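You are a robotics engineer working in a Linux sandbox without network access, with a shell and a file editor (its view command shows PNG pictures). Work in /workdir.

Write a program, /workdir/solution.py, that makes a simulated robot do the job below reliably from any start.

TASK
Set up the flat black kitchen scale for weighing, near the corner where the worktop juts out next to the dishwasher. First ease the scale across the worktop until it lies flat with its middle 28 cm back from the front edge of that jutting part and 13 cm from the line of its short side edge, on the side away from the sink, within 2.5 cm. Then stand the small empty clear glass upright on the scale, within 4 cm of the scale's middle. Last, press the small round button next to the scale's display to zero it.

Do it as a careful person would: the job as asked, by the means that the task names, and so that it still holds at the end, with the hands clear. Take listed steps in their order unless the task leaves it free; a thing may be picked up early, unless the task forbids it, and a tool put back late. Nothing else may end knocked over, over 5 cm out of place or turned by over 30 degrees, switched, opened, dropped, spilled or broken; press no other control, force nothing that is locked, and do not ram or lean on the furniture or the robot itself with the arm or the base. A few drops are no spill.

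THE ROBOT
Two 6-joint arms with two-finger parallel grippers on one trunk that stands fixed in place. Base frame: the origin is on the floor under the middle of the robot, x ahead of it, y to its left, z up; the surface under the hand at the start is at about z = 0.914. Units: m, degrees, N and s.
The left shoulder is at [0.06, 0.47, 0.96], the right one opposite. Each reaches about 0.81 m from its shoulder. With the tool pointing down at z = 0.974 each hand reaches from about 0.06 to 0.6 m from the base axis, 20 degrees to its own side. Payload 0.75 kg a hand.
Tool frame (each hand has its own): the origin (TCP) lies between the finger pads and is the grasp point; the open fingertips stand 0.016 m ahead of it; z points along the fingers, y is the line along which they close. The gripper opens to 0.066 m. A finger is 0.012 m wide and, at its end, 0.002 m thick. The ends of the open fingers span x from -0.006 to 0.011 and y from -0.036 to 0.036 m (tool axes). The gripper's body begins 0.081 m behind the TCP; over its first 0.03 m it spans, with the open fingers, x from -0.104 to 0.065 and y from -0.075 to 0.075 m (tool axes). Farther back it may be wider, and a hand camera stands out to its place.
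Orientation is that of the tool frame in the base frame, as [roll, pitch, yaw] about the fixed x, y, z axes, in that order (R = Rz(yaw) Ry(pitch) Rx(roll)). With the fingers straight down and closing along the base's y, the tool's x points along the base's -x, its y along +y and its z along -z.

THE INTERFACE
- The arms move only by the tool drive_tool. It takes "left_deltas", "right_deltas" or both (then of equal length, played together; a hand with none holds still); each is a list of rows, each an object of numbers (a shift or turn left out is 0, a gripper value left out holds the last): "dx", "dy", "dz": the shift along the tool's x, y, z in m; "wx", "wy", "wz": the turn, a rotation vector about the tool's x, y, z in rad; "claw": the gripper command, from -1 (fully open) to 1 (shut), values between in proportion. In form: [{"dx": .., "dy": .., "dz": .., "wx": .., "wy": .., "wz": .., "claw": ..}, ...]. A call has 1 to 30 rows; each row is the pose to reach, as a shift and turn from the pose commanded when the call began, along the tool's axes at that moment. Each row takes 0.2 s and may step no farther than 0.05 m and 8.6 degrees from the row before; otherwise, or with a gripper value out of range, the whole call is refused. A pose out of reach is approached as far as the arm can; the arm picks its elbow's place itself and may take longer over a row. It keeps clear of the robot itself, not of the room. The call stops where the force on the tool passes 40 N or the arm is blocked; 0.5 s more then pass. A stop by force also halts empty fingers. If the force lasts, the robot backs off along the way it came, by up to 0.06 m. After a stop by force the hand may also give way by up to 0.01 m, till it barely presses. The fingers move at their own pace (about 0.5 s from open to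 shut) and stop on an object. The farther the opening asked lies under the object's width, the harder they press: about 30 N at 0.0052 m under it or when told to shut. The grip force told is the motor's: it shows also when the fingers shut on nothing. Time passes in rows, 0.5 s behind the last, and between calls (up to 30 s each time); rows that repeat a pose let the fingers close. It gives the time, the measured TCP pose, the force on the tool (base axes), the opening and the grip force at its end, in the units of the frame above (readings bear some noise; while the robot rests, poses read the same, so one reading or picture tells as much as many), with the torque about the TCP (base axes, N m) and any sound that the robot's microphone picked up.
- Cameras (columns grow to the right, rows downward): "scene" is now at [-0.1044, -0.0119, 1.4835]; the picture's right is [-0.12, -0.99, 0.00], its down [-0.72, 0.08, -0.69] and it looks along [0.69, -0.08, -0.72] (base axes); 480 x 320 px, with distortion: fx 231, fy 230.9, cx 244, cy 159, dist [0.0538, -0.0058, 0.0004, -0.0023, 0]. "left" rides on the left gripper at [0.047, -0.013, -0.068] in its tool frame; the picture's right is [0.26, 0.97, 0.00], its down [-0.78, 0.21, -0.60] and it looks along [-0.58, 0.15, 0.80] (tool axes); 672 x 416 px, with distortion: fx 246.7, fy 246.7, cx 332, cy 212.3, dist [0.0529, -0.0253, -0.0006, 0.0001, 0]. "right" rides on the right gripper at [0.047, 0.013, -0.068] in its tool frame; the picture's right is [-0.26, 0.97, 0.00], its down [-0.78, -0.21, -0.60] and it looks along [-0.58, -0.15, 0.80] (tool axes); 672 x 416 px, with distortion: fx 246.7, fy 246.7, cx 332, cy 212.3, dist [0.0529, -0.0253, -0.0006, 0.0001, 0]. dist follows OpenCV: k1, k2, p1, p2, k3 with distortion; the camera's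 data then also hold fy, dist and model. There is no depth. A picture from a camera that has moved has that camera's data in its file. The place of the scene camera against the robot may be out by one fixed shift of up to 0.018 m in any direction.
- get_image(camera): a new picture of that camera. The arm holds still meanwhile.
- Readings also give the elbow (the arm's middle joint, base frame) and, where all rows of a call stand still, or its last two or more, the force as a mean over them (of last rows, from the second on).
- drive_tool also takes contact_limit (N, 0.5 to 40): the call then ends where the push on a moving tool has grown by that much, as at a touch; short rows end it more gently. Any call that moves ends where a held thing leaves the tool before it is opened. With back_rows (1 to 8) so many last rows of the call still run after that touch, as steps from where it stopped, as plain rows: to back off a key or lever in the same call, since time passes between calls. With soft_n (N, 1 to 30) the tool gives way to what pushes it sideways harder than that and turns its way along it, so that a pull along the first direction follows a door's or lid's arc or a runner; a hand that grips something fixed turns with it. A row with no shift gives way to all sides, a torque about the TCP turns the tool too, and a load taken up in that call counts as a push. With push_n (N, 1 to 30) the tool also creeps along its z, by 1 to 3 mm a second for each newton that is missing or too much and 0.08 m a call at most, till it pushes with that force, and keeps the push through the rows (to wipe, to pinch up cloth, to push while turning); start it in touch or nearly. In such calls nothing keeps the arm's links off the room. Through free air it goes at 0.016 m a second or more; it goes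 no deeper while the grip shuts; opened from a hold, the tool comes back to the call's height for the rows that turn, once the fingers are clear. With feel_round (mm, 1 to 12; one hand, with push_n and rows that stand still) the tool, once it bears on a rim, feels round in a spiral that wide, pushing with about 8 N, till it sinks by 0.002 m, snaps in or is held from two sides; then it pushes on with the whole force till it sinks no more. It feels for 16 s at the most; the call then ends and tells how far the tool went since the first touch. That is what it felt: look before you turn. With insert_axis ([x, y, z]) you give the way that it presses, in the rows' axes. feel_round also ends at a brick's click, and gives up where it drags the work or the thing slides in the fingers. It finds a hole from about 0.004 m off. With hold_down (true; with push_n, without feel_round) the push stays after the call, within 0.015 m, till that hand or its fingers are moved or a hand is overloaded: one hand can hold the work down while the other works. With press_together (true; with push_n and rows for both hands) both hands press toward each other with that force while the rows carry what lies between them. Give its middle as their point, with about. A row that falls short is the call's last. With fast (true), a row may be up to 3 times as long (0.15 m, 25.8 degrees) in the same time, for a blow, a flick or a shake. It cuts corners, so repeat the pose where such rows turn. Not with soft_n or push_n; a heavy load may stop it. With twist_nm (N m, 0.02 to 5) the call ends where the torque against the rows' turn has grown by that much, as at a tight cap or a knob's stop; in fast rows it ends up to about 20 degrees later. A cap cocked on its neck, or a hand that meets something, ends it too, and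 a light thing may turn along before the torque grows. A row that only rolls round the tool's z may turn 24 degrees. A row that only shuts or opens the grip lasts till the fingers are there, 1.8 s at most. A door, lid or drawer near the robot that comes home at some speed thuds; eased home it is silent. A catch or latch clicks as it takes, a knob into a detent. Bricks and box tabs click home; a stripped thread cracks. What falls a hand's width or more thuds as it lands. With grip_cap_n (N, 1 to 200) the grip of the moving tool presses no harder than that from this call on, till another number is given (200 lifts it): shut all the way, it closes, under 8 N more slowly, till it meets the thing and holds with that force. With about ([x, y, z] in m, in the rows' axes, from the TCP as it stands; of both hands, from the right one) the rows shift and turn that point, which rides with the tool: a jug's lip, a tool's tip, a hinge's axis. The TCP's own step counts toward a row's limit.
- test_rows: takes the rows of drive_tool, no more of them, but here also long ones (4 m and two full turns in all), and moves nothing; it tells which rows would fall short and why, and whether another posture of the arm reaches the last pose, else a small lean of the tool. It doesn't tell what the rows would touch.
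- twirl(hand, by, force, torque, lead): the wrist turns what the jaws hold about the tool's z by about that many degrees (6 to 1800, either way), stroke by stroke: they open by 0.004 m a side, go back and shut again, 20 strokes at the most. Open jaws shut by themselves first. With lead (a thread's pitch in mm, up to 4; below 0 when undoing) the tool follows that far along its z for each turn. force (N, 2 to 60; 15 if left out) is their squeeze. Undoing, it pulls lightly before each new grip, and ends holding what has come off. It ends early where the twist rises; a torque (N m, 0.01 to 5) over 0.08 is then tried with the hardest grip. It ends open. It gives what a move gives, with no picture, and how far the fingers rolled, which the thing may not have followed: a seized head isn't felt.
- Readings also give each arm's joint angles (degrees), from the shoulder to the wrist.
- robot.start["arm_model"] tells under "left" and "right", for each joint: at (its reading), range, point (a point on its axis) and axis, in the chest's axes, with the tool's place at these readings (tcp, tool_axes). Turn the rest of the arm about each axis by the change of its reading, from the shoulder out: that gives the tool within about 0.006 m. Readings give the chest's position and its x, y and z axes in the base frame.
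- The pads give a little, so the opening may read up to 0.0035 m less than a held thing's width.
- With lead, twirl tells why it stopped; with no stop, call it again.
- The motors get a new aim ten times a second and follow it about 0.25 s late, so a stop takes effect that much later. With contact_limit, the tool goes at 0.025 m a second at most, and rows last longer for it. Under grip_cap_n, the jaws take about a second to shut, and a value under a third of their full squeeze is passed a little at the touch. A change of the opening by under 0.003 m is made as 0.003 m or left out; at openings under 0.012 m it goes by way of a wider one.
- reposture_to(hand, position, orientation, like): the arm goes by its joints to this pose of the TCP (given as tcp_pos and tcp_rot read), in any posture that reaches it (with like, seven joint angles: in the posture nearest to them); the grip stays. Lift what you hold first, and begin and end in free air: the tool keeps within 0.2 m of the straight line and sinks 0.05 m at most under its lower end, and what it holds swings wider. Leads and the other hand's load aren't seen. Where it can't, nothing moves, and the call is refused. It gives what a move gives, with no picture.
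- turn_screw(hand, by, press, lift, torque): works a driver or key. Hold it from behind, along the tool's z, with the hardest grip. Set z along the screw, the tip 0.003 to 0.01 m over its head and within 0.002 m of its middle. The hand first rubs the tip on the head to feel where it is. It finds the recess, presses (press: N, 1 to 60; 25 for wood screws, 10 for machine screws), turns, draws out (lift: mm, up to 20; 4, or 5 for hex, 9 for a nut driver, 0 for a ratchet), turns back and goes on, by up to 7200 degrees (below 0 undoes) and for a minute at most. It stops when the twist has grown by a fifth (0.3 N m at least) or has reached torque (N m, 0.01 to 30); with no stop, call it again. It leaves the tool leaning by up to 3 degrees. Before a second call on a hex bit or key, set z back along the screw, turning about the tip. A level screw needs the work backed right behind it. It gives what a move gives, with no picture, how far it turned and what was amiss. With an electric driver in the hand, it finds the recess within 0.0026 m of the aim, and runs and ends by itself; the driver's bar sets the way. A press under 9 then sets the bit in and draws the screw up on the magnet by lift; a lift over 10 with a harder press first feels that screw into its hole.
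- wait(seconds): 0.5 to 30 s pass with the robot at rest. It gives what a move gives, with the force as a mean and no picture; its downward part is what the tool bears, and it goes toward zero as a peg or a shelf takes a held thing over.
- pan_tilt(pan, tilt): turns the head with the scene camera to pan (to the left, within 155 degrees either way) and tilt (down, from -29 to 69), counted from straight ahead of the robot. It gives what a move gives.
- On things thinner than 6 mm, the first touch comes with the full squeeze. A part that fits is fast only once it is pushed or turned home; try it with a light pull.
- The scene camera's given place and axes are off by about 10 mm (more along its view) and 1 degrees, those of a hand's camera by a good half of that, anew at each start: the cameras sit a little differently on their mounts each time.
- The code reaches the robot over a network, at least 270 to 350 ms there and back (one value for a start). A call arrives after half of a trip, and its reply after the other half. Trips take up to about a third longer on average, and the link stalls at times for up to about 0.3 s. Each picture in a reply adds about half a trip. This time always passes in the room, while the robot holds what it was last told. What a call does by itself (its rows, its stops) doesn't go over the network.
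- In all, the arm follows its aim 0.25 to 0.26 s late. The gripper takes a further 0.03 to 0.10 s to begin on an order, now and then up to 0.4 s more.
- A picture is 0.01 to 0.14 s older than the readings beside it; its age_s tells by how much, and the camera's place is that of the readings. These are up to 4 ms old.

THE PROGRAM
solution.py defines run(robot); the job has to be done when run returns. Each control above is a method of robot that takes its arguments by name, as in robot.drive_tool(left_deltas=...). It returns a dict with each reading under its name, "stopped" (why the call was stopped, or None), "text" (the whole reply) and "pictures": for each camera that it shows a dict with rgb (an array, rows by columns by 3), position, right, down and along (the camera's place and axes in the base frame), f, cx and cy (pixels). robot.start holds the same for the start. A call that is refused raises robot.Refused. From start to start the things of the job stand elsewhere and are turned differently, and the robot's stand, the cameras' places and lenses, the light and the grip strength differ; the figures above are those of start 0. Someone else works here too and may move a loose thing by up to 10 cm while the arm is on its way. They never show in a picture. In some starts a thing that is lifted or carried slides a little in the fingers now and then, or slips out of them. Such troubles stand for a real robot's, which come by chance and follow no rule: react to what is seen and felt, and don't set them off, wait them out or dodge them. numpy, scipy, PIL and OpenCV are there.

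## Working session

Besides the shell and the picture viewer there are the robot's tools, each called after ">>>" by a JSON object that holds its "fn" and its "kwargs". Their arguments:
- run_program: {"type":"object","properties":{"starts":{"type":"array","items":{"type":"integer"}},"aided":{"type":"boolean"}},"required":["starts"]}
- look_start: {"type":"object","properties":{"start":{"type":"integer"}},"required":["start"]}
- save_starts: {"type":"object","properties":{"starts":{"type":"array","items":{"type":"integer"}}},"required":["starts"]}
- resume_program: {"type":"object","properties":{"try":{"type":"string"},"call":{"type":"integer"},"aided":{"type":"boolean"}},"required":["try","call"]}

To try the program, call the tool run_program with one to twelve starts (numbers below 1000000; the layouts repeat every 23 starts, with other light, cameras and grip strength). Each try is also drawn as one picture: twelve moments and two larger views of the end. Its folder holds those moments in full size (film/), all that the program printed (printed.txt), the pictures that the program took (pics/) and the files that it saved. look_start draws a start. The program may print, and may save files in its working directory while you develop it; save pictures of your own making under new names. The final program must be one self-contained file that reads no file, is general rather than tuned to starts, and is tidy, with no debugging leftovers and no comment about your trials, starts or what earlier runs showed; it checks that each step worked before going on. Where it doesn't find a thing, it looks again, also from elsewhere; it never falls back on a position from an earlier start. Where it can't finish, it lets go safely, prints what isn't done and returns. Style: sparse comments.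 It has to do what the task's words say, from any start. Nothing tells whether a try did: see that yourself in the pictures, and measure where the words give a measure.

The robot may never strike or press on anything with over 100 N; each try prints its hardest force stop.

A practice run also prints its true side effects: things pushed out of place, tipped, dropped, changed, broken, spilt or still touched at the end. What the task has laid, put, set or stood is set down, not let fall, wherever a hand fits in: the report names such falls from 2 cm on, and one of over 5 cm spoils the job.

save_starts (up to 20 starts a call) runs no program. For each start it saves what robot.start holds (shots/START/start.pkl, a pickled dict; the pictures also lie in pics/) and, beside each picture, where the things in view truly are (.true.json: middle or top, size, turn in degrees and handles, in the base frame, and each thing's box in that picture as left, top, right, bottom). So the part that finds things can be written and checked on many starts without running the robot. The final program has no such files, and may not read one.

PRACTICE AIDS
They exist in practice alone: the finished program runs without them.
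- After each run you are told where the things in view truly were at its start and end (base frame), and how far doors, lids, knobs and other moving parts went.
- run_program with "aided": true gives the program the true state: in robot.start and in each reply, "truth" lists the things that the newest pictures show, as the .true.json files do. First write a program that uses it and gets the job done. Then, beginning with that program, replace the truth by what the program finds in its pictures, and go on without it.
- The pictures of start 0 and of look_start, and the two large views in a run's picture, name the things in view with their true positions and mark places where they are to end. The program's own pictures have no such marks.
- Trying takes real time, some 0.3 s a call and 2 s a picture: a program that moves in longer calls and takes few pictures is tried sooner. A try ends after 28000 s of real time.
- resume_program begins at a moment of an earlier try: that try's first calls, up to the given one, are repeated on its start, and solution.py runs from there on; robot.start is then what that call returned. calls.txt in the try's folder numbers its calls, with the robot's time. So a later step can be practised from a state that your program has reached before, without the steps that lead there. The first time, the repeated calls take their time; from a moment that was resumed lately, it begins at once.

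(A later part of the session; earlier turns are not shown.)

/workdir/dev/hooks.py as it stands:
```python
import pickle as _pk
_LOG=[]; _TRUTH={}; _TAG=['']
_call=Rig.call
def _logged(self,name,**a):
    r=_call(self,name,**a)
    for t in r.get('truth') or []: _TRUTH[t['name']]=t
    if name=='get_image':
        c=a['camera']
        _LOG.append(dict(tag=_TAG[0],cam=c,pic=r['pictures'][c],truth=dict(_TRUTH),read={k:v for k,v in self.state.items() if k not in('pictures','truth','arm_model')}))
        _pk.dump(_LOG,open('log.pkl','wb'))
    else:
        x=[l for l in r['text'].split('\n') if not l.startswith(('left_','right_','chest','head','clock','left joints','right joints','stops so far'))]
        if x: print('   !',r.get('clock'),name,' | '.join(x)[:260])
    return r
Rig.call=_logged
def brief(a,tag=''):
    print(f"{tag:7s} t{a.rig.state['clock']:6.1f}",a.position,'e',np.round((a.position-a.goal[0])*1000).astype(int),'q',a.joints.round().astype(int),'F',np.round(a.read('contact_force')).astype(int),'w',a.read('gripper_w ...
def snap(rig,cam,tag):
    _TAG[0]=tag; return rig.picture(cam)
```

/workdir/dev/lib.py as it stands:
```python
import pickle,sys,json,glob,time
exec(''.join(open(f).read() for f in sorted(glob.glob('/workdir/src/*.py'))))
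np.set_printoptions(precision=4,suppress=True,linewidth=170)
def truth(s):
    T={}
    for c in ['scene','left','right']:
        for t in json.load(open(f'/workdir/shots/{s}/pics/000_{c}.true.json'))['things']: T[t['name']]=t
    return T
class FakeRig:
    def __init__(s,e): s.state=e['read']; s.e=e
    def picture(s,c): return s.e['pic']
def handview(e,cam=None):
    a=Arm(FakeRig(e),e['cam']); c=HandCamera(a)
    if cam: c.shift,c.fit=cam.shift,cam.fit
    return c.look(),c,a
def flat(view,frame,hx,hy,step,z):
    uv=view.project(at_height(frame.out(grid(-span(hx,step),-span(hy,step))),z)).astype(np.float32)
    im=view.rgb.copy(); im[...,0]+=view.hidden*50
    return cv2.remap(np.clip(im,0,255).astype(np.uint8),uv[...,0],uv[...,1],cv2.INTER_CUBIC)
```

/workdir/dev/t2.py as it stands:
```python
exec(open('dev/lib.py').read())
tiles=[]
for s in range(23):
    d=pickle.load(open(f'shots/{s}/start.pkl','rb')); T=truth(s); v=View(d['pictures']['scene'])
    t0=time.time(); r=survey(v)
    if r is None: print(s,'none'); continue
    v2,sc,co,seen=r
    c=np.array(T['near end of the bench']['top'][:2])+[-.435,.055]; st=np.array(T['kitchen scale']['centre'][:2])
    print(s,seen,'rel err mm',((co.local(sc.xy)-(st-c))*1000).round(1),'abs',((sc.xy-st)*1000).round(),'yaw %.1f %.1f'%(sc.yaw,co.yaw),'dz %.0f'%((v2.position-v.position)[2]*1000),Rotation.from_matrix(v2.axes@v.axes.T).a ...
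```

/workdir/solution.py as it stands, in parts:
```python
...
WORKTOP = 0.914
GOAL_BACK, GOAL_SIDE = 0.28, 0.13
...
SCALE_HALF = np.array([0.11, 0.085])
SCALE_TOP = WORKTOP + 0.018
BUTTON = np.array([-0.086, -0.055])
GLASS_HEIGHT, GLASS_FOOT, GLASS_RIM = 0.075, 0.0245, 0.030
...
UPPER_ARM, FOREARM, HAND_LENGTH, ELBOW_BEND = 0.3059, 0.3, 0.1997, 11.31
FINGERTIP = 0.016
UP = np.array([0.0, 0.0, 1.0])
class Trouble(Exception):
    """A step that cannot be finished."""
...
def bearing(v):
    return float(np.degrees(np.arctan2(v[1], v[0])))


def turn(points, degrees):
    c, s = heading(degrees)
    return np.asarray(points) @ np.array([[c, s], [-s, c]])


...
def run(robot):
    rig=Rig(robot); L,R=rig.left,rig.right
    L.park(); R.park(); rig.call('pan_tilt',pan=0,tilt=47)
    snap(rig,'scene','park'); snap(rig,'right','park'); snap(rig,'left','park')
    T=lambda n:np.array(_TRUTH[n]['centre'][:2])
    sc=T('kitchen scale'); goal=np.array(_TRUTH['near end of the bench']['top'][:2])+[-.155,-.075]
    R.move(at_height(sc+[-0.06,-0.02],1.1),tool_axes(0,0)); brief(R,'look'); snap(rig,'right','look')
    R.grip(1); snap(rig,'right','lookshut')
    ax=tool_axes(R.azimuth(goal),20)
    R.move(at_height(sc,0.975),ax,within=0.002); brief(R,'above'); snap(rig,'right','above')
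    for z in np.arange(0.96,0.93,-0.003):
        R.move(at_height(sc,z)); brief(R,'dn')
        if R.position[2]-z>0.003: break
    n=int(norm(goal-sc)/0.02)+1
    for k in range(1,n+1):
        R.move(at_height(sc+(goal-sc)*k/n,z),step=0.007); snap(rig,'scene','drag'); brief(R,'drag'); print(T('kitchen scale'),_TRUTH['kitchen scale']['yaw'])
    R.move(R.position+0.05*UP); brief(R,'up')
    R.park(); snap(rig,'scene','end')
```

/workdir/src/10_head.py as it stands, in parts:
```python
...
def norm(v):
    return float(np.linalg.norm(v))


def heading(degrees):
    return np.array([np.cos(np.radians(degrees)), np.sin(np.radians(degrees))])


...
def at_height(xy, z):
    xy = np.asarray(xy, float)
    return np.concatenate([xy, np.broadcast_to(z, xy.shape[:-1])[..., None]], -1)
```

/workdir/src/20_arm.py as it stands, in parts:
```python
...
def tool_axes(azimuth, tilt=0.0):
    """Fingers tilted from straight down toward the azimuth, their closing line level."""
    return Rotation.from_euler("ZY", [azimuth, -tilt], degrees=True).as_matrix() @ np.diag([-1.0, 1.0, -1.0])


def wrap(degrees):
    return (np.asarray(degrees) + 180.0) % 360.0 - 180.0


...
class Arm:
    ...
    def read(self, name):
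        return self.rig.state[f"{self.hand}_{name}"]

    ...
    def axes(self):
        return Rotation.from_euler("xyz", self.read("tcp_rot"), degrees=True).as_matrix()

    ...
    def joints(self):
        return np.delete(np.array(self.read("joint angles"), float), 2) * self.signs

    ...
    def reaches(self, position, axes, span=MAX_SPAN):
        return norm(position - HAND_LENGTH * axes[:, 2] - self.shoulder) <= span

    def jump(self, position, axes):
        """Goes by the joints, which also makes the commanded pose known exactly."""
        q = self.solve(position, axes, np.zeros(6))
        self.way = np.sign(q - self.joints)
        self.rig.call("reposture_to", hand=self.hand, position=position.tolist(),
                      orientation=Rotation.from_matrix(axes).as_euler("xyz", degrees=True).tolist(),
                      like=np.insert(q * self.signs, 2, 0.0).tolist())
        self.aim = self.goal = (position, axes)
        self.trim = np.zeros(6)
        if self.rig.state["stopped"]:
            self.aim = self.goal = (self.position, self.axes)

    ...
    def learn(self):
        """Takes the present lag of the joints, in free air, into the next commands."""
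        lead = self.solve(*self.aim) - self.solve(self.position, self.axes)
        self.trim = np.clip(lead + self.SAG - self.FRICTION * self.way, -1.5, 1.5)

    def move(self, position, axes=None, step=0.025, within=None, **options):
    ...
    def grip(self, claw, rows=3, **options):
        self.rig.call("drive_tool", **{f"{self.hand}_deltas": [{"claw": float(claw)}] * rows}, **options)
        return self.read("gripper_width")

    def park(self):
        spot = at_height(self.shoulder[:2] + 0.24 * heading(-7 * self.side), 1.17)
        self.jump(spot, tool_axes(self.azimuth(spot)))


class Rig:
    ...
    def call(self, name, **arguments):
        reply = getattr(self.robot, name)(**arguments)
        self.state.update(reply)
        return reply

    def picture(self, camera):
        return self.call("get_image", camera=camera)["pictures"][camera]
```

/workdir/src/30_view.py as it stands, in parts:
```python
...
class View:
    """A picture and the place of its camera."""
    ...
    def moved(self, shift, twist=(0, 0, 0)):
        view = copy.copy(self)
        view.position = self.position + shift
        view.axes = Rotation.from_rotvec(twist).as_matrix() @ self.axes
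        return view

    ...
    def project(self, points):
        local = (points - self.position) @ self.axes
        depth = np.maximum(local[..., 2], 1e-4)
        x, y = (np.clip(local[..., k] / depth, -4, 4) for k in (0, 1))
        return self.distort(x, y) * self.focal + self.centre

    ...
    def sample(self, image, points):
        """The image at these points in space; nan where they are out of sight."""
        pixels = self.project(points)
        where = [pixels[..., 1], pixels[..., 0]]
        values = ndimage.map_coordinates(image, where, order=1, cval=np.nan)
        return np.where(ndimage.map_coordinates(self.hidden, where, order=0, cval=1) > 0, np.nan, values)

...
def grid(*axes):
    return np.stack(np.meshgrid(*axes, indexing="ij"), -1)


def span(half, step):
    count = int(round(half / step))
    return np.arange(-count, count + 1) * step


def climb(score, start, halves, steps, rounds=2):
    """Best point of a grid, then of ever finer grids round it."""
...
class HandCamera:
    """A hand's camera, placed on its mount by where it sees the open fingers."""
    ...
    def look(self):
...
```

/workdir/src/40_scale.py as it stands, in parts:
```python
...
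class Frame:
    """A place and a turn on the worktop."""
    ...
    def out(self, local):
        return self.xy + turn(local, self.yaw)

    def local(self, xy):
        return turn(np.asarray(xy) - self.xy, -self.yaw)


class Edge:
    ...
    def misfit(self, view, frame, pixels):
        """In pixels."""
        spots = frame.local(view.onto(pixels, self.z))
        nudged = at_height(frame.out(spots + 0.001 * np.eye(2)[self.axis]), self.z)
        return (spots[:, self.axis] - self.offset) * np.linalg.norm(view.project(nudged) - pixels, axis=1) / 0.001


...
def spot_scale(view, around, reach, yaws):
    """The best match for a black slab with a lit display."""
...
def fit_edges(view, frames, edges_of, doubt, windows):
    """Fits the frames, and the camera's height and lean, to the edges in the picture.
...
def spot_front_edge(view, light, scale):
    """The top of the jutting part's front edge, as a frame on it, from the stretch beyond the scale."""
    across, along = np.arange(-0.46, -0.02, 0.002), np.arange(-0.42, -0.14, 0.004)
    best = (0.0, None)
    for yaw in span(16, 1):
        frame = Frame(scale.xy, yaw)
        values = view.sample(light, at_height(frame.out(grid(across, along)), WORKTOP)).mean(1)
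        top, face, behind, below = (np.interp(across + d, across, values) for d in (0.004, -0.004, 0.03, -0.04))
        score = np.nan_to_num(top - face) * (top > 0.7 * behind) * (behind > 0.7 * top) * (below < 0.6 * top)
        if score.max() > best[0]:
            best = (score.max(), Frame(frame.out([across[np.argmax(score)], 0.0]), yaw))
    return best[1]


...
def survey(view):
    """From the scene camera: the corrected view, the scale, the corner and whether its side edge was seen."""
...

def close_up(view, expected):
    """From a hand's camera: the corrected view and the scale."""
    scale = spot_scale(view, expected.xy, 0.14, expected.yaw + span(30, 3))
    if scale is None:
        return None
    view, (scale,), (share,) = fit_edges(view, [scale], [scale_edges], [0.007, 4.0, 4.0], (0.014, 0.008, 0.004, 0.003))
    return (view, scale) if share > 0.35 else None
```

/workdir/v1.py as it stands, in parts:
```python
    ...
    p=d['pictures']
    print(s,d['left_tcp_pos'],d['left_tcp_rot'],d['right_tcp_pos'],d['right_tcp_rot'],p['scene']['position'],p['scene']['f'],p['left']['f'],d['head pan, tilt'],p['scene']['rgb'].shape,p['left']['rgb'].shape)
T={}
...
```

```bash
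cd /workdir; python3 - <<'E'
s=open('src/40_scale.py').read()
s=s.replace('''        values = view.sample(light, at_height(frame.out(grid(across, along)), WORKTOP)).mean(1)
''','''        values = np.ma.masked_invalid(view.sample(light, at_height(frame.out(grid(across, along)), WORKTOP))).mean(1).filled(np.nan)
''')
s=s.replace('''        """In pixels."""
''','''        """In pixels; bright things spill a little over dark ones."""
''').replace("np.linalg.norm(view.project(nudged) - pixels, axis=1) / 0.001","np.linalg.norm(view.project(nudged) - pixels, axis=1) / 0.001 + 0.3 * self.rise")
open('src/40_scale.py','w').write(s)
E
python3 dev/t2.py | awk '{print $1,$2,$6,$7,$8,$9}' | paste - - - ; cat > src/50_glass.py <<'E'
# ---------------------------------------------------------------- seeing the glass

GRASP_HEIGHT = 0.047


def glass_radius(height):
    return GLASS_FOOT + (GLASS_RIM - GLASS_FOOT) * height / GLASS_HEIGHT


class GlassMatcher:
    """Scores places for the glass by the green tint that ends at its outline.

    A place is the point of the glass's axis at grasp height and, if given, its lean sideways and away.
    """

    def __init__(self, view, blur):
        self.view = view
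        red, green, blue = np.moveaxis(np.log(cv2.GaussianBlur(view.rgb, (0, 0), blur) + 14), -1, 0)
        self.tint, self.blue, self.light = 1.7 * green - red - 0.7 * blue, blue - green, green

    def frames(self, places):
        middle = places[:, None, :3]
        up = np.broadcast_to(UP, middle.shape)
        side = np.cross(up, middle - self.view.position)
        side /= np.linalg.norm(side, axis=-1, keepdims=True)
        if places.shape[1] > 3:
            up = up + places[:, 3, None, None] * side + places[:, 4, None, None] * np.cross(side, up)
            side = np.cross(up, middle - self.view.position)
            side /= np.linalg.norm(side, axis=-1, keepdims=True)
        return middle, side, np.cross(side, up), up

    def outline(self, places):
        """Points of the outline, its outward normals and each point's weight."""
        middle, side, away, up = self.frames(places)
        heights = np.tile(np.linspace(0.012, 0.07, 10), 2)[:, None]
        sides = np.repeat([-1.0, 1.0], 10)[:, None]
        distance = np.linalg.norm((middle - self.view.position)[..., :2], axis=-1, keepdims=True)
        radii = glass_radius(heights) / np.sqrt(1 - np.minimum(glass_radius(heights) / distance, 0.6) ** 2)
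        points = [middle + up * (heights - GRASP_HEIGHT) + side * sides * radii]
        normals, weights = [side * sides], [np.ones(20)]
        for height, face, weight in ((0.008, -1, 1.0), (GLASS_HEIGHT, -1, 0.4), (GLASS_HEIGHT, 1, 0.6)):
            across, deep = heading(90 + np.linspace(-55, 55, 7))[..., None]
            arc = middle + up * (height - GRASP_HEIGHT) + glass_radius(height) * (side * across + away * deep * face)
            normal = np.cross(side * deep - away * across * face, arc - self.view.position)
            normal *= np.sign(normal[..., 2:] * (height - GRASP_HEIGHT)) / np.linalg.norm(normal, axis=-1, keepdims=True)
            points.append(arc)
            normals.append(normal)
            weights.append(np.full(7, weight))
        return np.concatenate(points, 1), np.concatenate(normals, 1), np.concatenate(weights)

    def edges(self, places, gap):
        points, normals, weights = self.outline(places)
        step = self.view.sample(self.tint, points - gap * normals) - self.view.sample(self.tint, points + gap * normals)
        return np.nan_to_num(np.maximum(np.tanh(step / 0.1), -0.3), nan=0.2) @ weights / weights.sum()

    def body(self, places, ground):
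        """From 0 to 1: how much of the lower half is tinted worktop, and neither dark nor blue."""
        middle, side, _, up = self.frames(places)
        across, heights = grid(np.array([-0.014, 0.0, 0.014]), np.array([0.012, 0.024, 0.036])).reshape(-1, 2).T[..., None]
        points = middle + side * across + up * (heights - GRASP_HEIGHT)
        tint, blue, light = (self.view.sample(image, points) - level
                             for image, level in zip((self.tint, self.blue, self.light), ground))
        return (np.nan_to_num(np.clip(tint / 0.06, 0, 1)) * (blue < 0.14) * (light > -0.65)).mean(1)

    def search(self, around, reach):
        """The best place on the worktop within reach of a spot, and its score."""
        patch = at_height(around + grid(span(0.12, 0.008), span(0.12, 0.008)), WORKTOP)
        light = self.view.sample(self.light, patch)
        if np.isnan(light).mean() > 0.9:
            return None, 0.0
        patch = patch[light > np.nanpercentile(light, 75) - 0.5]
        ground = [np.nanmedian(self.view.sample(image, patch)) for image in (self.tint, self.blue, self.light)]
        return climb(lambda places: self.edges(places, 0.005) * self.body(places, ground),
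                     at_height(around, WORKTOP + GRASP_HEIGHT), [reach, reach, 0], [0.004] * 3, 1)

    def refine(self, place, lean, doubt):
        """The place and lean near a known one; doubt is the reach sideways, away and up."""
        _, side, away, _ = (v[0, 0] for v in self.frames(place[None]))
        basis = np.array([side, away, UP])

        def score(offsets, gap):
            places = np.concatenate([place + offsets[:, :3] @ basis, offsets[:, 3:]], 1)
            stray = np.concatenate([offsets[:, :3] / doubt, (offsets[:, 3:] - lean) / 0.08], 1)
            return self.edges(places, gap) - 0.02 * (stray**2).sum(1)

        offset, _ = climb(lambda o: score(o, 0.004), [0, 0, 0, *lean], [*doubt, 0, 0], [0.002, 0.005, 0.003, 1, 1], 0)
        offset, fit = climb(lambda o: score(o, 0.0025), offset, [0.003, 0.008, 0.004, 0.07, 0.05],
                            [0.0015, 0.004, 0.002, 0.035, 0.05], 2)
        return place + offset[:3] @ basis, offset[3:], fit


E
cat > dev/t5.py <<'E'
exec(open('dev/lib.py').read())
for s in range(23):
    d=pickle.load(open(f'shots/{s}/start.pkl','rb')); T=truth(s); g=np.array(T['juice glass']['centre'][:2])
    v,c,a=handview(dict(read=d,pic=d['pictures']['left'],cam='left')); v=v.moved(-a.axes@c.shift)
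    m=GlassMatcher(v,1.2); t0=time.time()
    p,sc=m.search(np.array(T['near end of the bench']['top'][:2])+[-.07,.2],.2)
    m.tint=m.tint.copy(); uv=v.project(m.outline(p[None])[0][0]); mask=np.zeros(m.tint.shape,np.uint8); cv2.fillConvexPoly(mask,cv2.convexHull(np.int32(uv)),1)
    v.hidden=np.maximum(v.hidden,mask); p2,sc2=m.search(np.array(T['near end of the bench']['top'][:2])+[-.07,.2],.2)
    print(s,((p[:2]-g)*1000).round(),round(sc,2),'second',round(sc2,2),((p2[:2]-g)*1000).round())
for r in ('004_start0','007_start14','007_start5','008_start0'):
    e=pickle.load(open(f'runs/{r}/log.pkl','rb'))[0]; v,sc,co,seen=survey(View(e['pic'])); g=np.array(e['truth']['juice glass']['centre'][:2])
    p,s=GlassMatcher(v,0.7).search(co.out([.36,.15]),.2); print(r,((p[:2]-g)*1000).round(),round(s,2),((sc.xy-e['truth']['kitchen scale']['centre'][:2])*1000).round())
E
python3 dev/t5.py
```

```text
0 True [-0.3 0.4] abs [-4.	1 False [ 1.3 -5.9] abs	2 True [ 0.5 -1.1] abs
3 True [ 1.4 -1.4] abs	4 True [-0.9 -0.6] abs [-2.	5 False [-1.4 -0.6] abs [-1.
6 True [-0.8 -0.6] abs [-17.	7 True [-1.9 0.4] abs [	8 True [-1.8 0.1] abs [
9 True [-0.2 -2.5] abs [-0.	10 False [ -0.7 -12.1] abs	11 True [-2. 0.9] abs [-3.
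12 True [-2.1 0.4] abs [-5.	13 True [-1.3 1. ] abs	14 True [-0.1 -2.2] abs [8.
15 True [-0.2 -1.2] abs [	16 False [-2. -9.3] abs [10.	17 False [ 0. -12.7] abs
18 False [ -0.2 -20. ]	19 True [-1.4 -0.3] abs [-12.	20 True [ 0.8 -5. ]
21 True [ 1. -1.5] abs	22 True [-0.8 -1.2] abs [-12.	
0 [25. 12.] 0.48 second 0.19 [150.  18.]
1 [2. 8.] 0.37 second 0.33 [144.  10.]
2 [-38.  -5.] 0.36 second 0.15 [107. 121.]
3 [24.  8.] 0.4 second 0.25 [265.  10.]
4 [ 5. -3.] 0.41 second 0.33 [209.  27.]
5 [-10.   9.] 0.37 second 0.22 [171.   5.]
6 [32. 13.] 0.34 second 0.24 [236. 151.]
7 [22. -6.] 0.44 second 0.27 [148. -18.]
8 [-35.   4.] 0.43 second 0.28 [161. -16.]
9 [23.  0.] 0.46 second 0.15 [183. 146.]
10 [-3. -7.] 0.44 second 0.22 [154. 185.]
11 [ 4. -5.] 0.53 second 0.27 [180.  -1.]
12 [-10.  23.] 0.36 second 0.16 [168. 161.]
13 [14.  6.] 0.42 second 0.17 [269. 156.]
14 [112.  10.] 0.37 second 0.44 [-15.  12.]
15 [10. 15.] 0.4 second 0.09 [215. 153.]
16 [43. 22.] 0.39 second 0.12 [185.  60.]
17 [32. 11.] 0.3 second 0.19 [216.  70.]
18 [-1. 10.] 0.52 second 0.28 [264. 188.]
19 [23. -4.] 0.39 second 0.12 [175.  46.]
20 [ -8. -11.] 0.41 second 0.14 [124.  11.]Traceback (most recent call last):
  File "/workdir/dev/t5.py", line 7, in <module>
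    m.tint=m.tint.copy(); uv=v.project(m.outline(p[None])[0][0]); mask=np.zeros(m.tint.shape,np.uint8); cv2.fillConvexPoly(mask,cv2.convexHull(np.int32(uv)),1)
                                                 ~^^^^^^
TypeError: 'NoneType' object is not subscriptable
```

```bash
cd /workdir
python3 - <<'E'
s=open('src/50_glass.py').read()
s=s.replace("self.body(places, ground),\n                     at_height(around, WORKTOP + GRASP_HEIGHT), [reach, reach, 0], [0.004] * 3, 1)","self.body(places, ground) ** 2,\n                     at_height(around, level + GRASP_HEIGHT), [reach, reach, 0.01], [0.005, 0.005, 0.01], 1)").replace("def search(self, around, reach):","def search(self, around, reach, level=WORKTOP):")
open('src/50_glass.py','w').write(s)
s=open('src/40_scale.py').read()
a=s.index('def close_up')
s=s[:a]+'''class CloseUp:
    """The scale as a hand's camera shows it, in the terms of that arm's readings.

    `lean` turns the tool's read axes into its true ones, and `lift` is how far it truly stands above its reading.
    """

    def __init__(self, camera, expected, reach=0.14):
        view, arm = camera.look(), camera.arm
        self.found = False
        rough = spot_scale(view, expected.xy, reach, expected.yaw + span(21, 3))
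        if rough is None:
            return
        self.view, (self.seen,), (share,) = fit_edges(view, [rough], [scale_edges], [0.007, 4.0, 4.0],
                                                      (0.014, 0.008, 0.004, 0.003))
        self.found = share > 0.3
        lean = self.view.axes @ view.axes.T
        self.tcp = self.view.position + lean @ (arm.position - view.position)
        slew = float(np.clip(wrap(expected.yaw - self.seen.yaw), -7, 7))
        self.lean = Rotation.from_euler("z", slew, degrees=True).as_matrix() @ lean
        self.lift = float(self.tcp[2] - arm.position[2])
        self.scale = Frame(arm.position[:2] + turn(self.seen.xy - self.tcp[:2], slew), self.seen.yaw + slew)


def count_glyphs(view, scale):
    """The signs on the display: two for "0 g", more for a load."""
    spots = DISPLAY + grid(span(DISPLAY_HALF[0] - 0.002, 0.0004), span(DISPLAY_HALF[1] - 0.002, 0.0004))
    light = view.sample(view.light(0.4), at_height(scale.out(spots), SCALE_TOP))
    if np.isnan(light).any():
        return None
    ink = light < 0.7 * np.percentile(light, 80)
    columns = np.flatnonzero(ink.sum(0) > 6)
    return 0.0004 * np.ptp(columns) if len(columns) else None


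'''
open('src/40_scale.py','w').write(s)
E
cat > src/60_job.py <<'E'
# ---------------------------------------------------------------- the job

GLASS_TILT, GLASS_SKEW = 68.0, 18.0


def tip_drop(tilt):
    """How far the fingertips hang below the TCP."""
    return FINGERTIP * np.cos(np.radians(tilt)) + 0.011 * np.sin(np.radians(tilt))


def tip_lead(tilt):
    return FINGERTIP * np.sin(np.radians(tilt)) + 0.001


class Job:
    def __init__(self, robot):
        self.rig = Rig(robot)
        self.left, self.right = self.rig.left, self.rig.right
        self.cameras = {arm: HandCamera(arm) for arm in (self.left, self.right)}
        self.scene = self.scale = self.corner = self.side_seen = None

    def withdraw(self, arm):
        """Straight up, in toward the shoulder and round to the side."""
        if arm.position[2] < 1.04:
            arm.move(arm.within_reach(at_height(arm.position[:2], 1.06), arm.axes), arm.axes)
        azimuth = arm.azimuth(arm.position)
        if norm(arm.position[:2] - arm.shoulder[:2]) > 0.4:
            arm.move(at_height(arm.shoulder[:2] + 0.36 * heading(azimuth), 1.14), tool_axes(azimuth + 10 * arm.side), step=0.035)
        arm.park()

    def overview(self):
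        for pan, tilt in ((-2, 47), (-12, 52), (8, 42), (-2, 47)):
            if norm(np.subtract(self.rig.state["head pan, tilt"], (pan, tilt))) > 1.5:
                self.rig.call("pan_tilt", pan=pan, tilt=tilt)
            result = survey(View(self.rig.picture("scene")))
            if result:
                self.scene, self.scale, self.corner, self.side_seen = result
                return
        raise Trouble("the scale or the worktop's corner was not found")

    def scale_error(self):
        """What the scale has yet to move, back from the front edge and toward the side edge."""
        return np.array([GOAL_BACK, -GOAL_SIDE]) - self.corner.local(self.scale.xy)

    def slide_scale(self):
        for attempt in range(9):
            self.overview()
            error = self.scale_error()
            debug("scale error", error, self.scale.yaw, self.side_seen)
            if self.side_seen and norm(error) < (0.009 if attempt < 5 else 0.018):
                return
            if abs(error[1]) > 0.006:
                self.push(self.corner.yaw + 90 * np.sign(error[1]), abs(error[1]))
            elif error[0] > 0:
                self.push(self.corner.yaw, error[0])
            else:
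                self.draw_back(-error[0])
        raise Trouble("the scale is not at its place")

    def push_line(self, scale, azimuth, distance):
        """Where the fingertips begin and end, to shift the scale's middle by the distance."""
        askew = wrap(azimuth - scale.yaw)
        half = SCALE_HALF[int(round(askew / 90)) % 2]
        askew = np.radians(abs((askew + 45) % 90 - 45))
        way = heading(azimuth)
        return scale.xy - way * (half / np.cos(askew) + 0.036 * np.tan(askew) + 0.02), scale.xy + way * (distance - half)

    def push(self, azimuth, distance):
        """Pushes a side of the scale with both fingertips, which also keeps it square."""
        arm = self.left if heading(azimuth - self.corner.yaw)[1] < -0.5 else self.right
        way = heading(azimuth)

        def tcp(tips, height, tilt):
            return at_height(tips - way * tip_lead(tilt), WORKTOP + height + tip_drop(tilt))

        def least_tilt(poses):
            return next((tilt for tilt in range(12, 58, 3) if all(
                arm.reaches(tcp(tips, height, tilt), tool_axes(azimuth, tilt), 0.592) for tips, height in poses)), 57)

        begin, end = self.push_line(self.scale, azimuth, distance)
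        tilt = least_tilt([(begin, 0.07), (end, 0.007)])
        axes = tool_axes(azimuth, tilt)
        arm.move(arm.within_reach(tcp(begin, 0.15, tilt), axes), axes, step=0.035)
        arm.move(arm.within_reach(tcp(begin, 0.07, tilt), axes))
        near = CloseUp(self.cameras[arm], self.scale)
        if near.found:
            debug("close", near.scale.xy, near.lift, Rotation.from_matrix(near.lean).as_rotvec(degrees=True), tilt, self.cameras[arm].shift, self.cameras[arm].fit)
        if near.found and norm(near.scale.xy - self.scale.xy) < 0.045:
            begin, end = self.push_line(near.scale, azimuth, distance)
            axes = near.lean.T @ axes
            height = 0.007 - np.clip(near.lift, -0.008, 0.008)
            arm.move(tcp(begin, height + 0.025, tilt), axes, within=0.003)
            arm.move(tcp(begin, height, tilt), step=0.008, within=0.002)
            debug_arm(arm, "begin")
            if arm.position[2] < tcp(begin, height, tilt)[2] + 0.006:
                count = int(np.ceil(norm(end - begin) / 0.03))
                for k in range(1, count + 1):
                    spot = tcp(begin + (end - begin) * k / count, height, tilt)
                    arrived = arm.move(arm.within_reach(spot, axes), step=0.008)
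                    debug_arm(arm, "push")
                    if not arrived or norm(arm.position - spot) > 0.015:
                        break
                    arm.learn()
            arm.move(arm.position + at_height(-0.015 * way, 0.012))
        self.withdraw(arm)

    def draw_back(self, distance):
        raise Trouble("no way back")

    def look_at_scale(self, arm):
        azimuth = arm.azimuth(self.scale.xy)
        axes = tool_axes(azimuth if arm is self.left else azimuth / 2, 5)
        spot = at_height(self.scale.xy - 0.09 * heading(azimuth), 1.085)
        arm.move(arm.within_reach(spot, axes, 0.59), axes, step=0.035)
        return CloseUp(self.cameras[arm], self.scale)

    def find_glass(self, hint):
        arm = self.left
        spots = [hint] + [self.corner.out(spot) for spot in ((0.34, 0.16), (0.45, 0.15), (0.24, 0.12), (0.36, 0.04))]
        for spot in spots:
            azimuth = arm.azimuth(spot)
            axes = tool_axes(azimuth + GLASS_SKEW, 12)
            position = arm.within_reach(at_height(spot - 0.15 * heading(azimuth + GLASS_SKEW), 1.08), axes, 0.59)
            arm.move(position, axes, step=0.035)
            place, score = GlassMatcher(self.cameras[arm].look(), 1.2).search(spot, 0.14)
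            debug("glass", place, score)
            if score > 0.3:
                return place
        raise Trouble("the glass was not found")

    def grasp_glass(self, place):
        """Closes in on the glass, looking again at each step; gives the tool's azimuth once it is held."""
        arm = self.left
        azimuth = arm.azimuth(place) + GLASS_SKEW
        axes, way, level = tool_axes(azimuth, GLASS_TILT), heading(azimuth), place[2]
        level = WORKTOP + GRASP_HEIGHT
        place, lean = at_height(place[:2], level), np.zeros(2)
        arm.move(at_height(place[:2] - 0.13 * way, level + 0.085), axes)
        for back, above, doubt in ((0.11, 0.035, (0.03, 0.04, 0.018)), (0.07, 0.008, (0.014, 0.02, 0.012)),
                                   (0.045, 0.002, (0.01, 0.015, 0.009)), (0.025, 0.0, (0.008, 0.01, 0.006))):
            arm.move(at_height(place[:2] - back * way, level + above), step=0.012, within=0.0015)
            place, lean, fit = GlassMatcher(self.cameras[arm].look(), 1.5).refine(place, lean, np.array(doubt))
            debug("servo", back, place, lean, fit)
            if fit < 0.25:
                arm.move(arm.position - at_height(0.06 * way, -0.01))
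                return None
        arm.move(at_height(place[:2], level), step=0.008, within=0.002)
        debug_arm(arm, "grasp")
        debug_look(arm.rig, "left")
        width = arm.grip(1, 5)
        debug_look(arm.rig, "left")
        debug_arm(arm, "shut")
        if 0.042 < width < 0.062:
            return azimuth
        arm.grip(-1)
        arm.move(arm.position - at_height(0.07 * way, -0.01))
        return None

    def holding(self):
        return self.left.read("gripper_width") > 0.04

    def carry_glass(self, azimuth, scale):
        arm = self.left
        start = arm.position
        last_azimuth = arm.azimuth(scale.xy) + 4
        on_scale = start[2] + SCALE_TOP - WORKTOP
        end = arm.within_reach(at_height(scale.xy, on_scale + 0.012), tool_axes(last_azimuth, GLASS_TILT))
        arm.move(start + 0.016 * UP, step=0.006, within=0.003)
        debug_look(arm.rig, "left")
        count = int(np.ceil(norm(end - start) / 0.05))
        for k in np.arange(1, count + 1) / count:
            if not self.holding():
                return False
            xy = start[:2] + (end[:2] - start[:2]) * k
            gap = norm(np.maximum(np.abs(scale.local(xy)) - SCALE_HALF, 0))
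            height = end[2] if gap < 0.105 else start[2] + 0.016
            arm.move(at_height(xy, height), tool_axes(azimuth + (last_azimuth - azimuth) * k, GLASS_TILT), step=0.012)
            arm.learn()
            debug_arm(arm, "carry")
        debug_look(arm.rig, "left")
        debug_look(arm.rig, "scene")
        for z in np.arange(on_scale + 0.008, on_scale - 0.022, -0.003):
            arm.move(at_height(end[:2], z))
            debug_arm(arm, "lower")
            debug_look(arm.rig, "scene")
            if arm.position[2] - z > 0.006 or not self.holding():
                break
        arm.grip(-1)
        debug_look(arm.rig, "left")
        way = heading(last_azimuth)
        arm.move(at_height(arm.position[:2] - 0.03 * way, arm.position[2] + 0.004), step=0.006)
        arm.move(at_height(arm.position[:2] - 0.05 * way, arm.position[2] + 0.03), step=0.015)
        return True

    def place_glass(self):
        hint, score = GlassMatcher(self.scene, 0.7).search(self.corner.out([0.36, 0.15]), 0.17)
        debug("hint", hint, score)
        near = self.look_at_scale(self.left)
        debug("left sees", near.found and (near.scale.xy, near.lift))
        target = near.scale if near.found else self.scale
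        place = self.find_glass(hint[:2])
        azimuth = self.grasp_glass(place)
        if azimuth is None:
            raise Trouble("no grasp")
        self.carry_glass(azimuth, target)
        self.withdraw(self.left)

    def zero(self):
        arm = self.right
        self.overview()
        near = self.look_at_scale(arm)
        debug("glyphs", count_glyphs(near.view, near.seen), near.scale.xy, near.lift)
        scale = near.scale
        axes = tool_axes(scale.yaw + 15, 8)
        arm.grip(1)
        tip = np.array([0.005, 0.0, FINGERTIP])
        for above in (0.05, 0.02):
            arm.move(at_height(scale.out(BUTTON), SCALE_TOP + above - near.lift) - near.lean @ axes @ tip, axes, within=0.0015)
            near = CloseUp(self.cameras[arm], Frame(scale.xy, self.scale.yaw), 0.04)
            debug("button", near.found and (near.scale.xy, near.lift, Rotation.from_matrix(near.lean).as_rotvec(degrees=True)))
            scale = near.scale
        over = at_height(scale.out(BUTTON), SCALE_TOP - near.lift) - near.lean @ axes @ tip
        for above in np.arange(0.009, -0.012, -0.003):
            arm.move(over + above * UP, within=0.0015 if above > 0.008 else None)
            debug_arm(arm, "press")
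            if arm.position[2] - arm.goal[0][2] > 0.005:
                break
        debug_look(arm.rig, "right")
        arm.move(over + 0.04 * UP)
        arm.grip(-1)
        near = self.look_at_scale(arm)
        debug("glyphs", count_glyphs(near.view, near.seen))
        self.withdraw(arm)


def run(robot):
    job = Job(robot)
    try:
        job.left.park()
        job.right.park()
        job.cameras[job.right].look()
        job.slide_scale()
        job.place_glass()
        job.zero()
    except Trouble as trouble:
        print("Not done:", trouble)
E
python3 - <<'E'
s=open('/workdir/src/20_arm.py').read()
s=s.replace('''    def jump(''','''    def within_reach(self, position, axes, span=MAX_SPAN):
        """The position, drawn level toward the shoulder as far as the arm's length asks."""
        wrist = position - HAND_LENGTH * axes[:, 2] - self.shoulder
        excess = norm(wrist[:2]) - np.sqrt(span**2 - wrist[2] ** 2)
        return position - at_height(max(excess, 0.0) * heading(bearing(wrist)), 0.0)

    def jump(''')
open('/workdir/src/20_arm.py','w').write(s)
E
cat >> dev/hooks.py <<'E'
np.set_printoptions(precision=4,suppress=True,linewidth=170)
_F=open('dbg.txt','w')
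def debug(*a):
    print(f'[{len(_LOG)-1}]',*[round(x,3) if isinstance(x,float) else x for x in a],file=_F,flush=True)
def debug_arm(a,tag):
    debug(f"{tag:6s} t{a.rig.state['clock']:6.1f}",a.position,'e',np.round((a.position-a.goal[0])*1000).astype(int),'q',a.joints.round().astype(int),'F',np.round(a.read('contact_force')).astype(int),'w',a.read('gripper_width'))
def debug_look(rig,cam): rig.picture(cam)
E
sed -i "s/if x: print('   !',r.get('clock'),name,' | '.join(x)\[:260\])/if x: debug('   !',r.get('clock'),name,' | '.join(x)[:260])/" dev/hooks.py
cat > dev/build.sh <<'E'
cd /workdir; cat src/*.py dev/hooks.py "$@" > solution.py
E
sh dev/build.sh; python3 -m py_compile solution.py
```

```text
(no output)
```

>>> {"fn": "run_program", "kwargs": {"starts": [0], "aided": true}}

```text
start 0: the program ran to its end; ended at 165 s after 67 calls; force stops 0; side effects: none; picture: runs/009_start0/film.png
truly, at the start (base frame, m): kitchen scale middle [0.443, -0.05, 0.923], turned -90.0 degrees; near end of the bench top [0.655, -0.045, 0.914], turned -90.0 degrees; juice glass middle [0.614, 0.191, 0.952], turned -112.0 degrees; kitchen scale tare button middle [0.357, -0.105, 0.933], slid to -0.0 (shut 0.0, open 0.002); dishwasher start button middle [0.377, 0.182, 0.808], slid to -0.0 (shut 0.0, open 0.003); dishwasher quick button middle [0.377, 0.24, 0.808], slid to -0.0 (shut 0.0, open 0.003); dishwasher power button middle [0.377, 0.298, 0.808], slid to -0.0 (shut 0.0, open 0.003); used dinner plate middle [0.615, -0.36, 0.926], turned -90.0 degrees; cutlery drawer middle [0.526, -0.289, 0.751], slid to 0.0 (shut 0.0, open 0.59); spray trigger middle [0.715, 0.165, 1.144], turned to -0.0 degrees (shut 0.0, open 22.0)
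truly, at the end (base frame, m): kitchen scale middle [0.443, -0.05, 0.923], turned -90.0 degrees; near end of the bench top [0.655, -0.045, 0.914], turned -90.0 degrees; juice glass middle [0.614, 0.191, 0.952], turned -112.0 degrees; kitchen scale tare button middle [0.357, -0.105, 0.933], slid to -0.0 (shut 0.0, open 0.002); salad spinner bowl middle [0.588, 0.442, 0.984], turned -90.0 degrees; salad spinner basket middle [0.588, 0.442, 0.977], turned -90.0 degrees; used cereal bowl middle [0.56, -0.6, 0.948], turned -90.0 degrees; dishwasher power button middle [0.377, 0.298, 0.808], slid to -0.0 (shut 0.0, open 0.003); striped tea towel middle [0.478, 0.698, 0.929], its own corners [[0.507, 0.805, 0.843], [0.314, 0.666, 0.861], [0.511, 0.6, 0.921], [0.376, 0.711, 0.941]], 25% lying open; used dinner plate middle [0.615, -0.36, 0.926], turned -90.0 degrees; dishwasher quick button middle [0.377, 0.24, 0.808], slid to -0.0 (shut 0.0, open 0.003); frying pan middle [0.699, 0.52, 0.986], turned 77.0 degrees; printed drying mat middle [0.666, 0.503, 0.917], turned -90.0 degrees; dishwasher start button middle [0.377, 0.182, 0.808], slid to -0.0 (shut 0.0, open 0.003); used coffee mug middle [0.54, -0.76, 0.961], turned -130.0 degrees
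truly, parts that move: kitchen scale tare button slides from 0 (shut) to 2 (open) mm: -0 at the start, -0 to -0 on the way, -0 at the end; dishwasher start button slides from 0 (shut) to 3 (open) mm: -0 at the start, -0 to -0 on the way, -0 at the end; dishwasher quick button slides from 0 (shut) to 3 (open) mm: -0 at the start, -0 to -0 on the way, -0 at the end; dishwasher power button slides from 0 (shut) to 3 (open) mm: -0 at the start, -0 to -0 on the way, -0 at the end; cutlery drawer slides from 0 (shut) to 590 (open) mm: 0 at the start, 0 to 0 on the way, 0 at the end; spray trigger turns from 0 (shut) to 22 (open) degrees: -0 at the start, -0 to -0 on the way, -0 at the end
Not done: the scale is not at its place
```

```bash
cd /workdir; cat runs/009_start0/dbg.txt | head -100; ls runs/009_start0 runs/009_start0/pics | head -60; wc -l src/*.py dev/*.py
```

```text
[1] scale error [ 0.0579 -0.0699] 1.345 True
[3] scale error [ 0.0531 -0.0703] 1.486 True
[5] scale error [ 0.0577 -0.0701] 1.363 True
[7] scale error [ 0.0526 -0.0701] 1.468 True
[9] scale error [ 0.0579 -0.07  ] 1.338 True
[11] scale error [ 0.0576 -0.0701] 1.374 True
[13] scale error [ 0.0576 -0.0699] 1.342 True
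[15] scale error [ 0.0578 -0.0699] 1.316 True
[17] scale error [ 0.0577 -0.0701] 1.359 True
runs/009_start0:
calls.txt
dbg.txt
film
film.png
log.pkl
pics
printed.txt
solution.py

runs/009_start0/pics:
000_left.json
000_left.png
000_right.json
000_right.png
000_scene.json
000_scene.png
003_right.json
003_right.png
006_scene.json
006_scene.png
010_left.json
010_left.png
016_scene.json
016_scene.png
020_left.json
020_left.png
025_scene.json
025_scene.png
029_left.json
029_left.png
034_scene.json
034_scene.png
038_left.json
038_left.png
044_scene.json
044_scene.png
048_left.json
048_left.png
054_scene.json
054_scene.png
058_left.json
058_left.png
063_scene.json
063_scene.png
067_left.json
067_left.png
072_scene.json
072_scene.png
076_left.json
076_left.png
081_scene.json
081_scene.png
085_left.json
085_left.png
   52 src/10_head.py
  174 src/20_arm.py
  125 src/30_view.py
  209 src/40_scale.py
   91 src/50_glass.py
  246 src/60_job.py
   72 dev/base.py
   11 dev/cam.py
   17 dev/e1.py
   22 dev/e2.py
   31 dev/e3.py
   18 dev/e4.py
   40 dev/fitfinger.py
   26 dev/hooks.py
   19 dev/lib.py
   15 dev/ov.py
   12 dev/show.py
   13 dev/t1.py
    9 dev/t2.py
   14 dev/t3.py
    8 dev/t4.py
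   12 dev/t5.py
   15 dev/v2.py
   13 dev/v3.py
 1264 total
```

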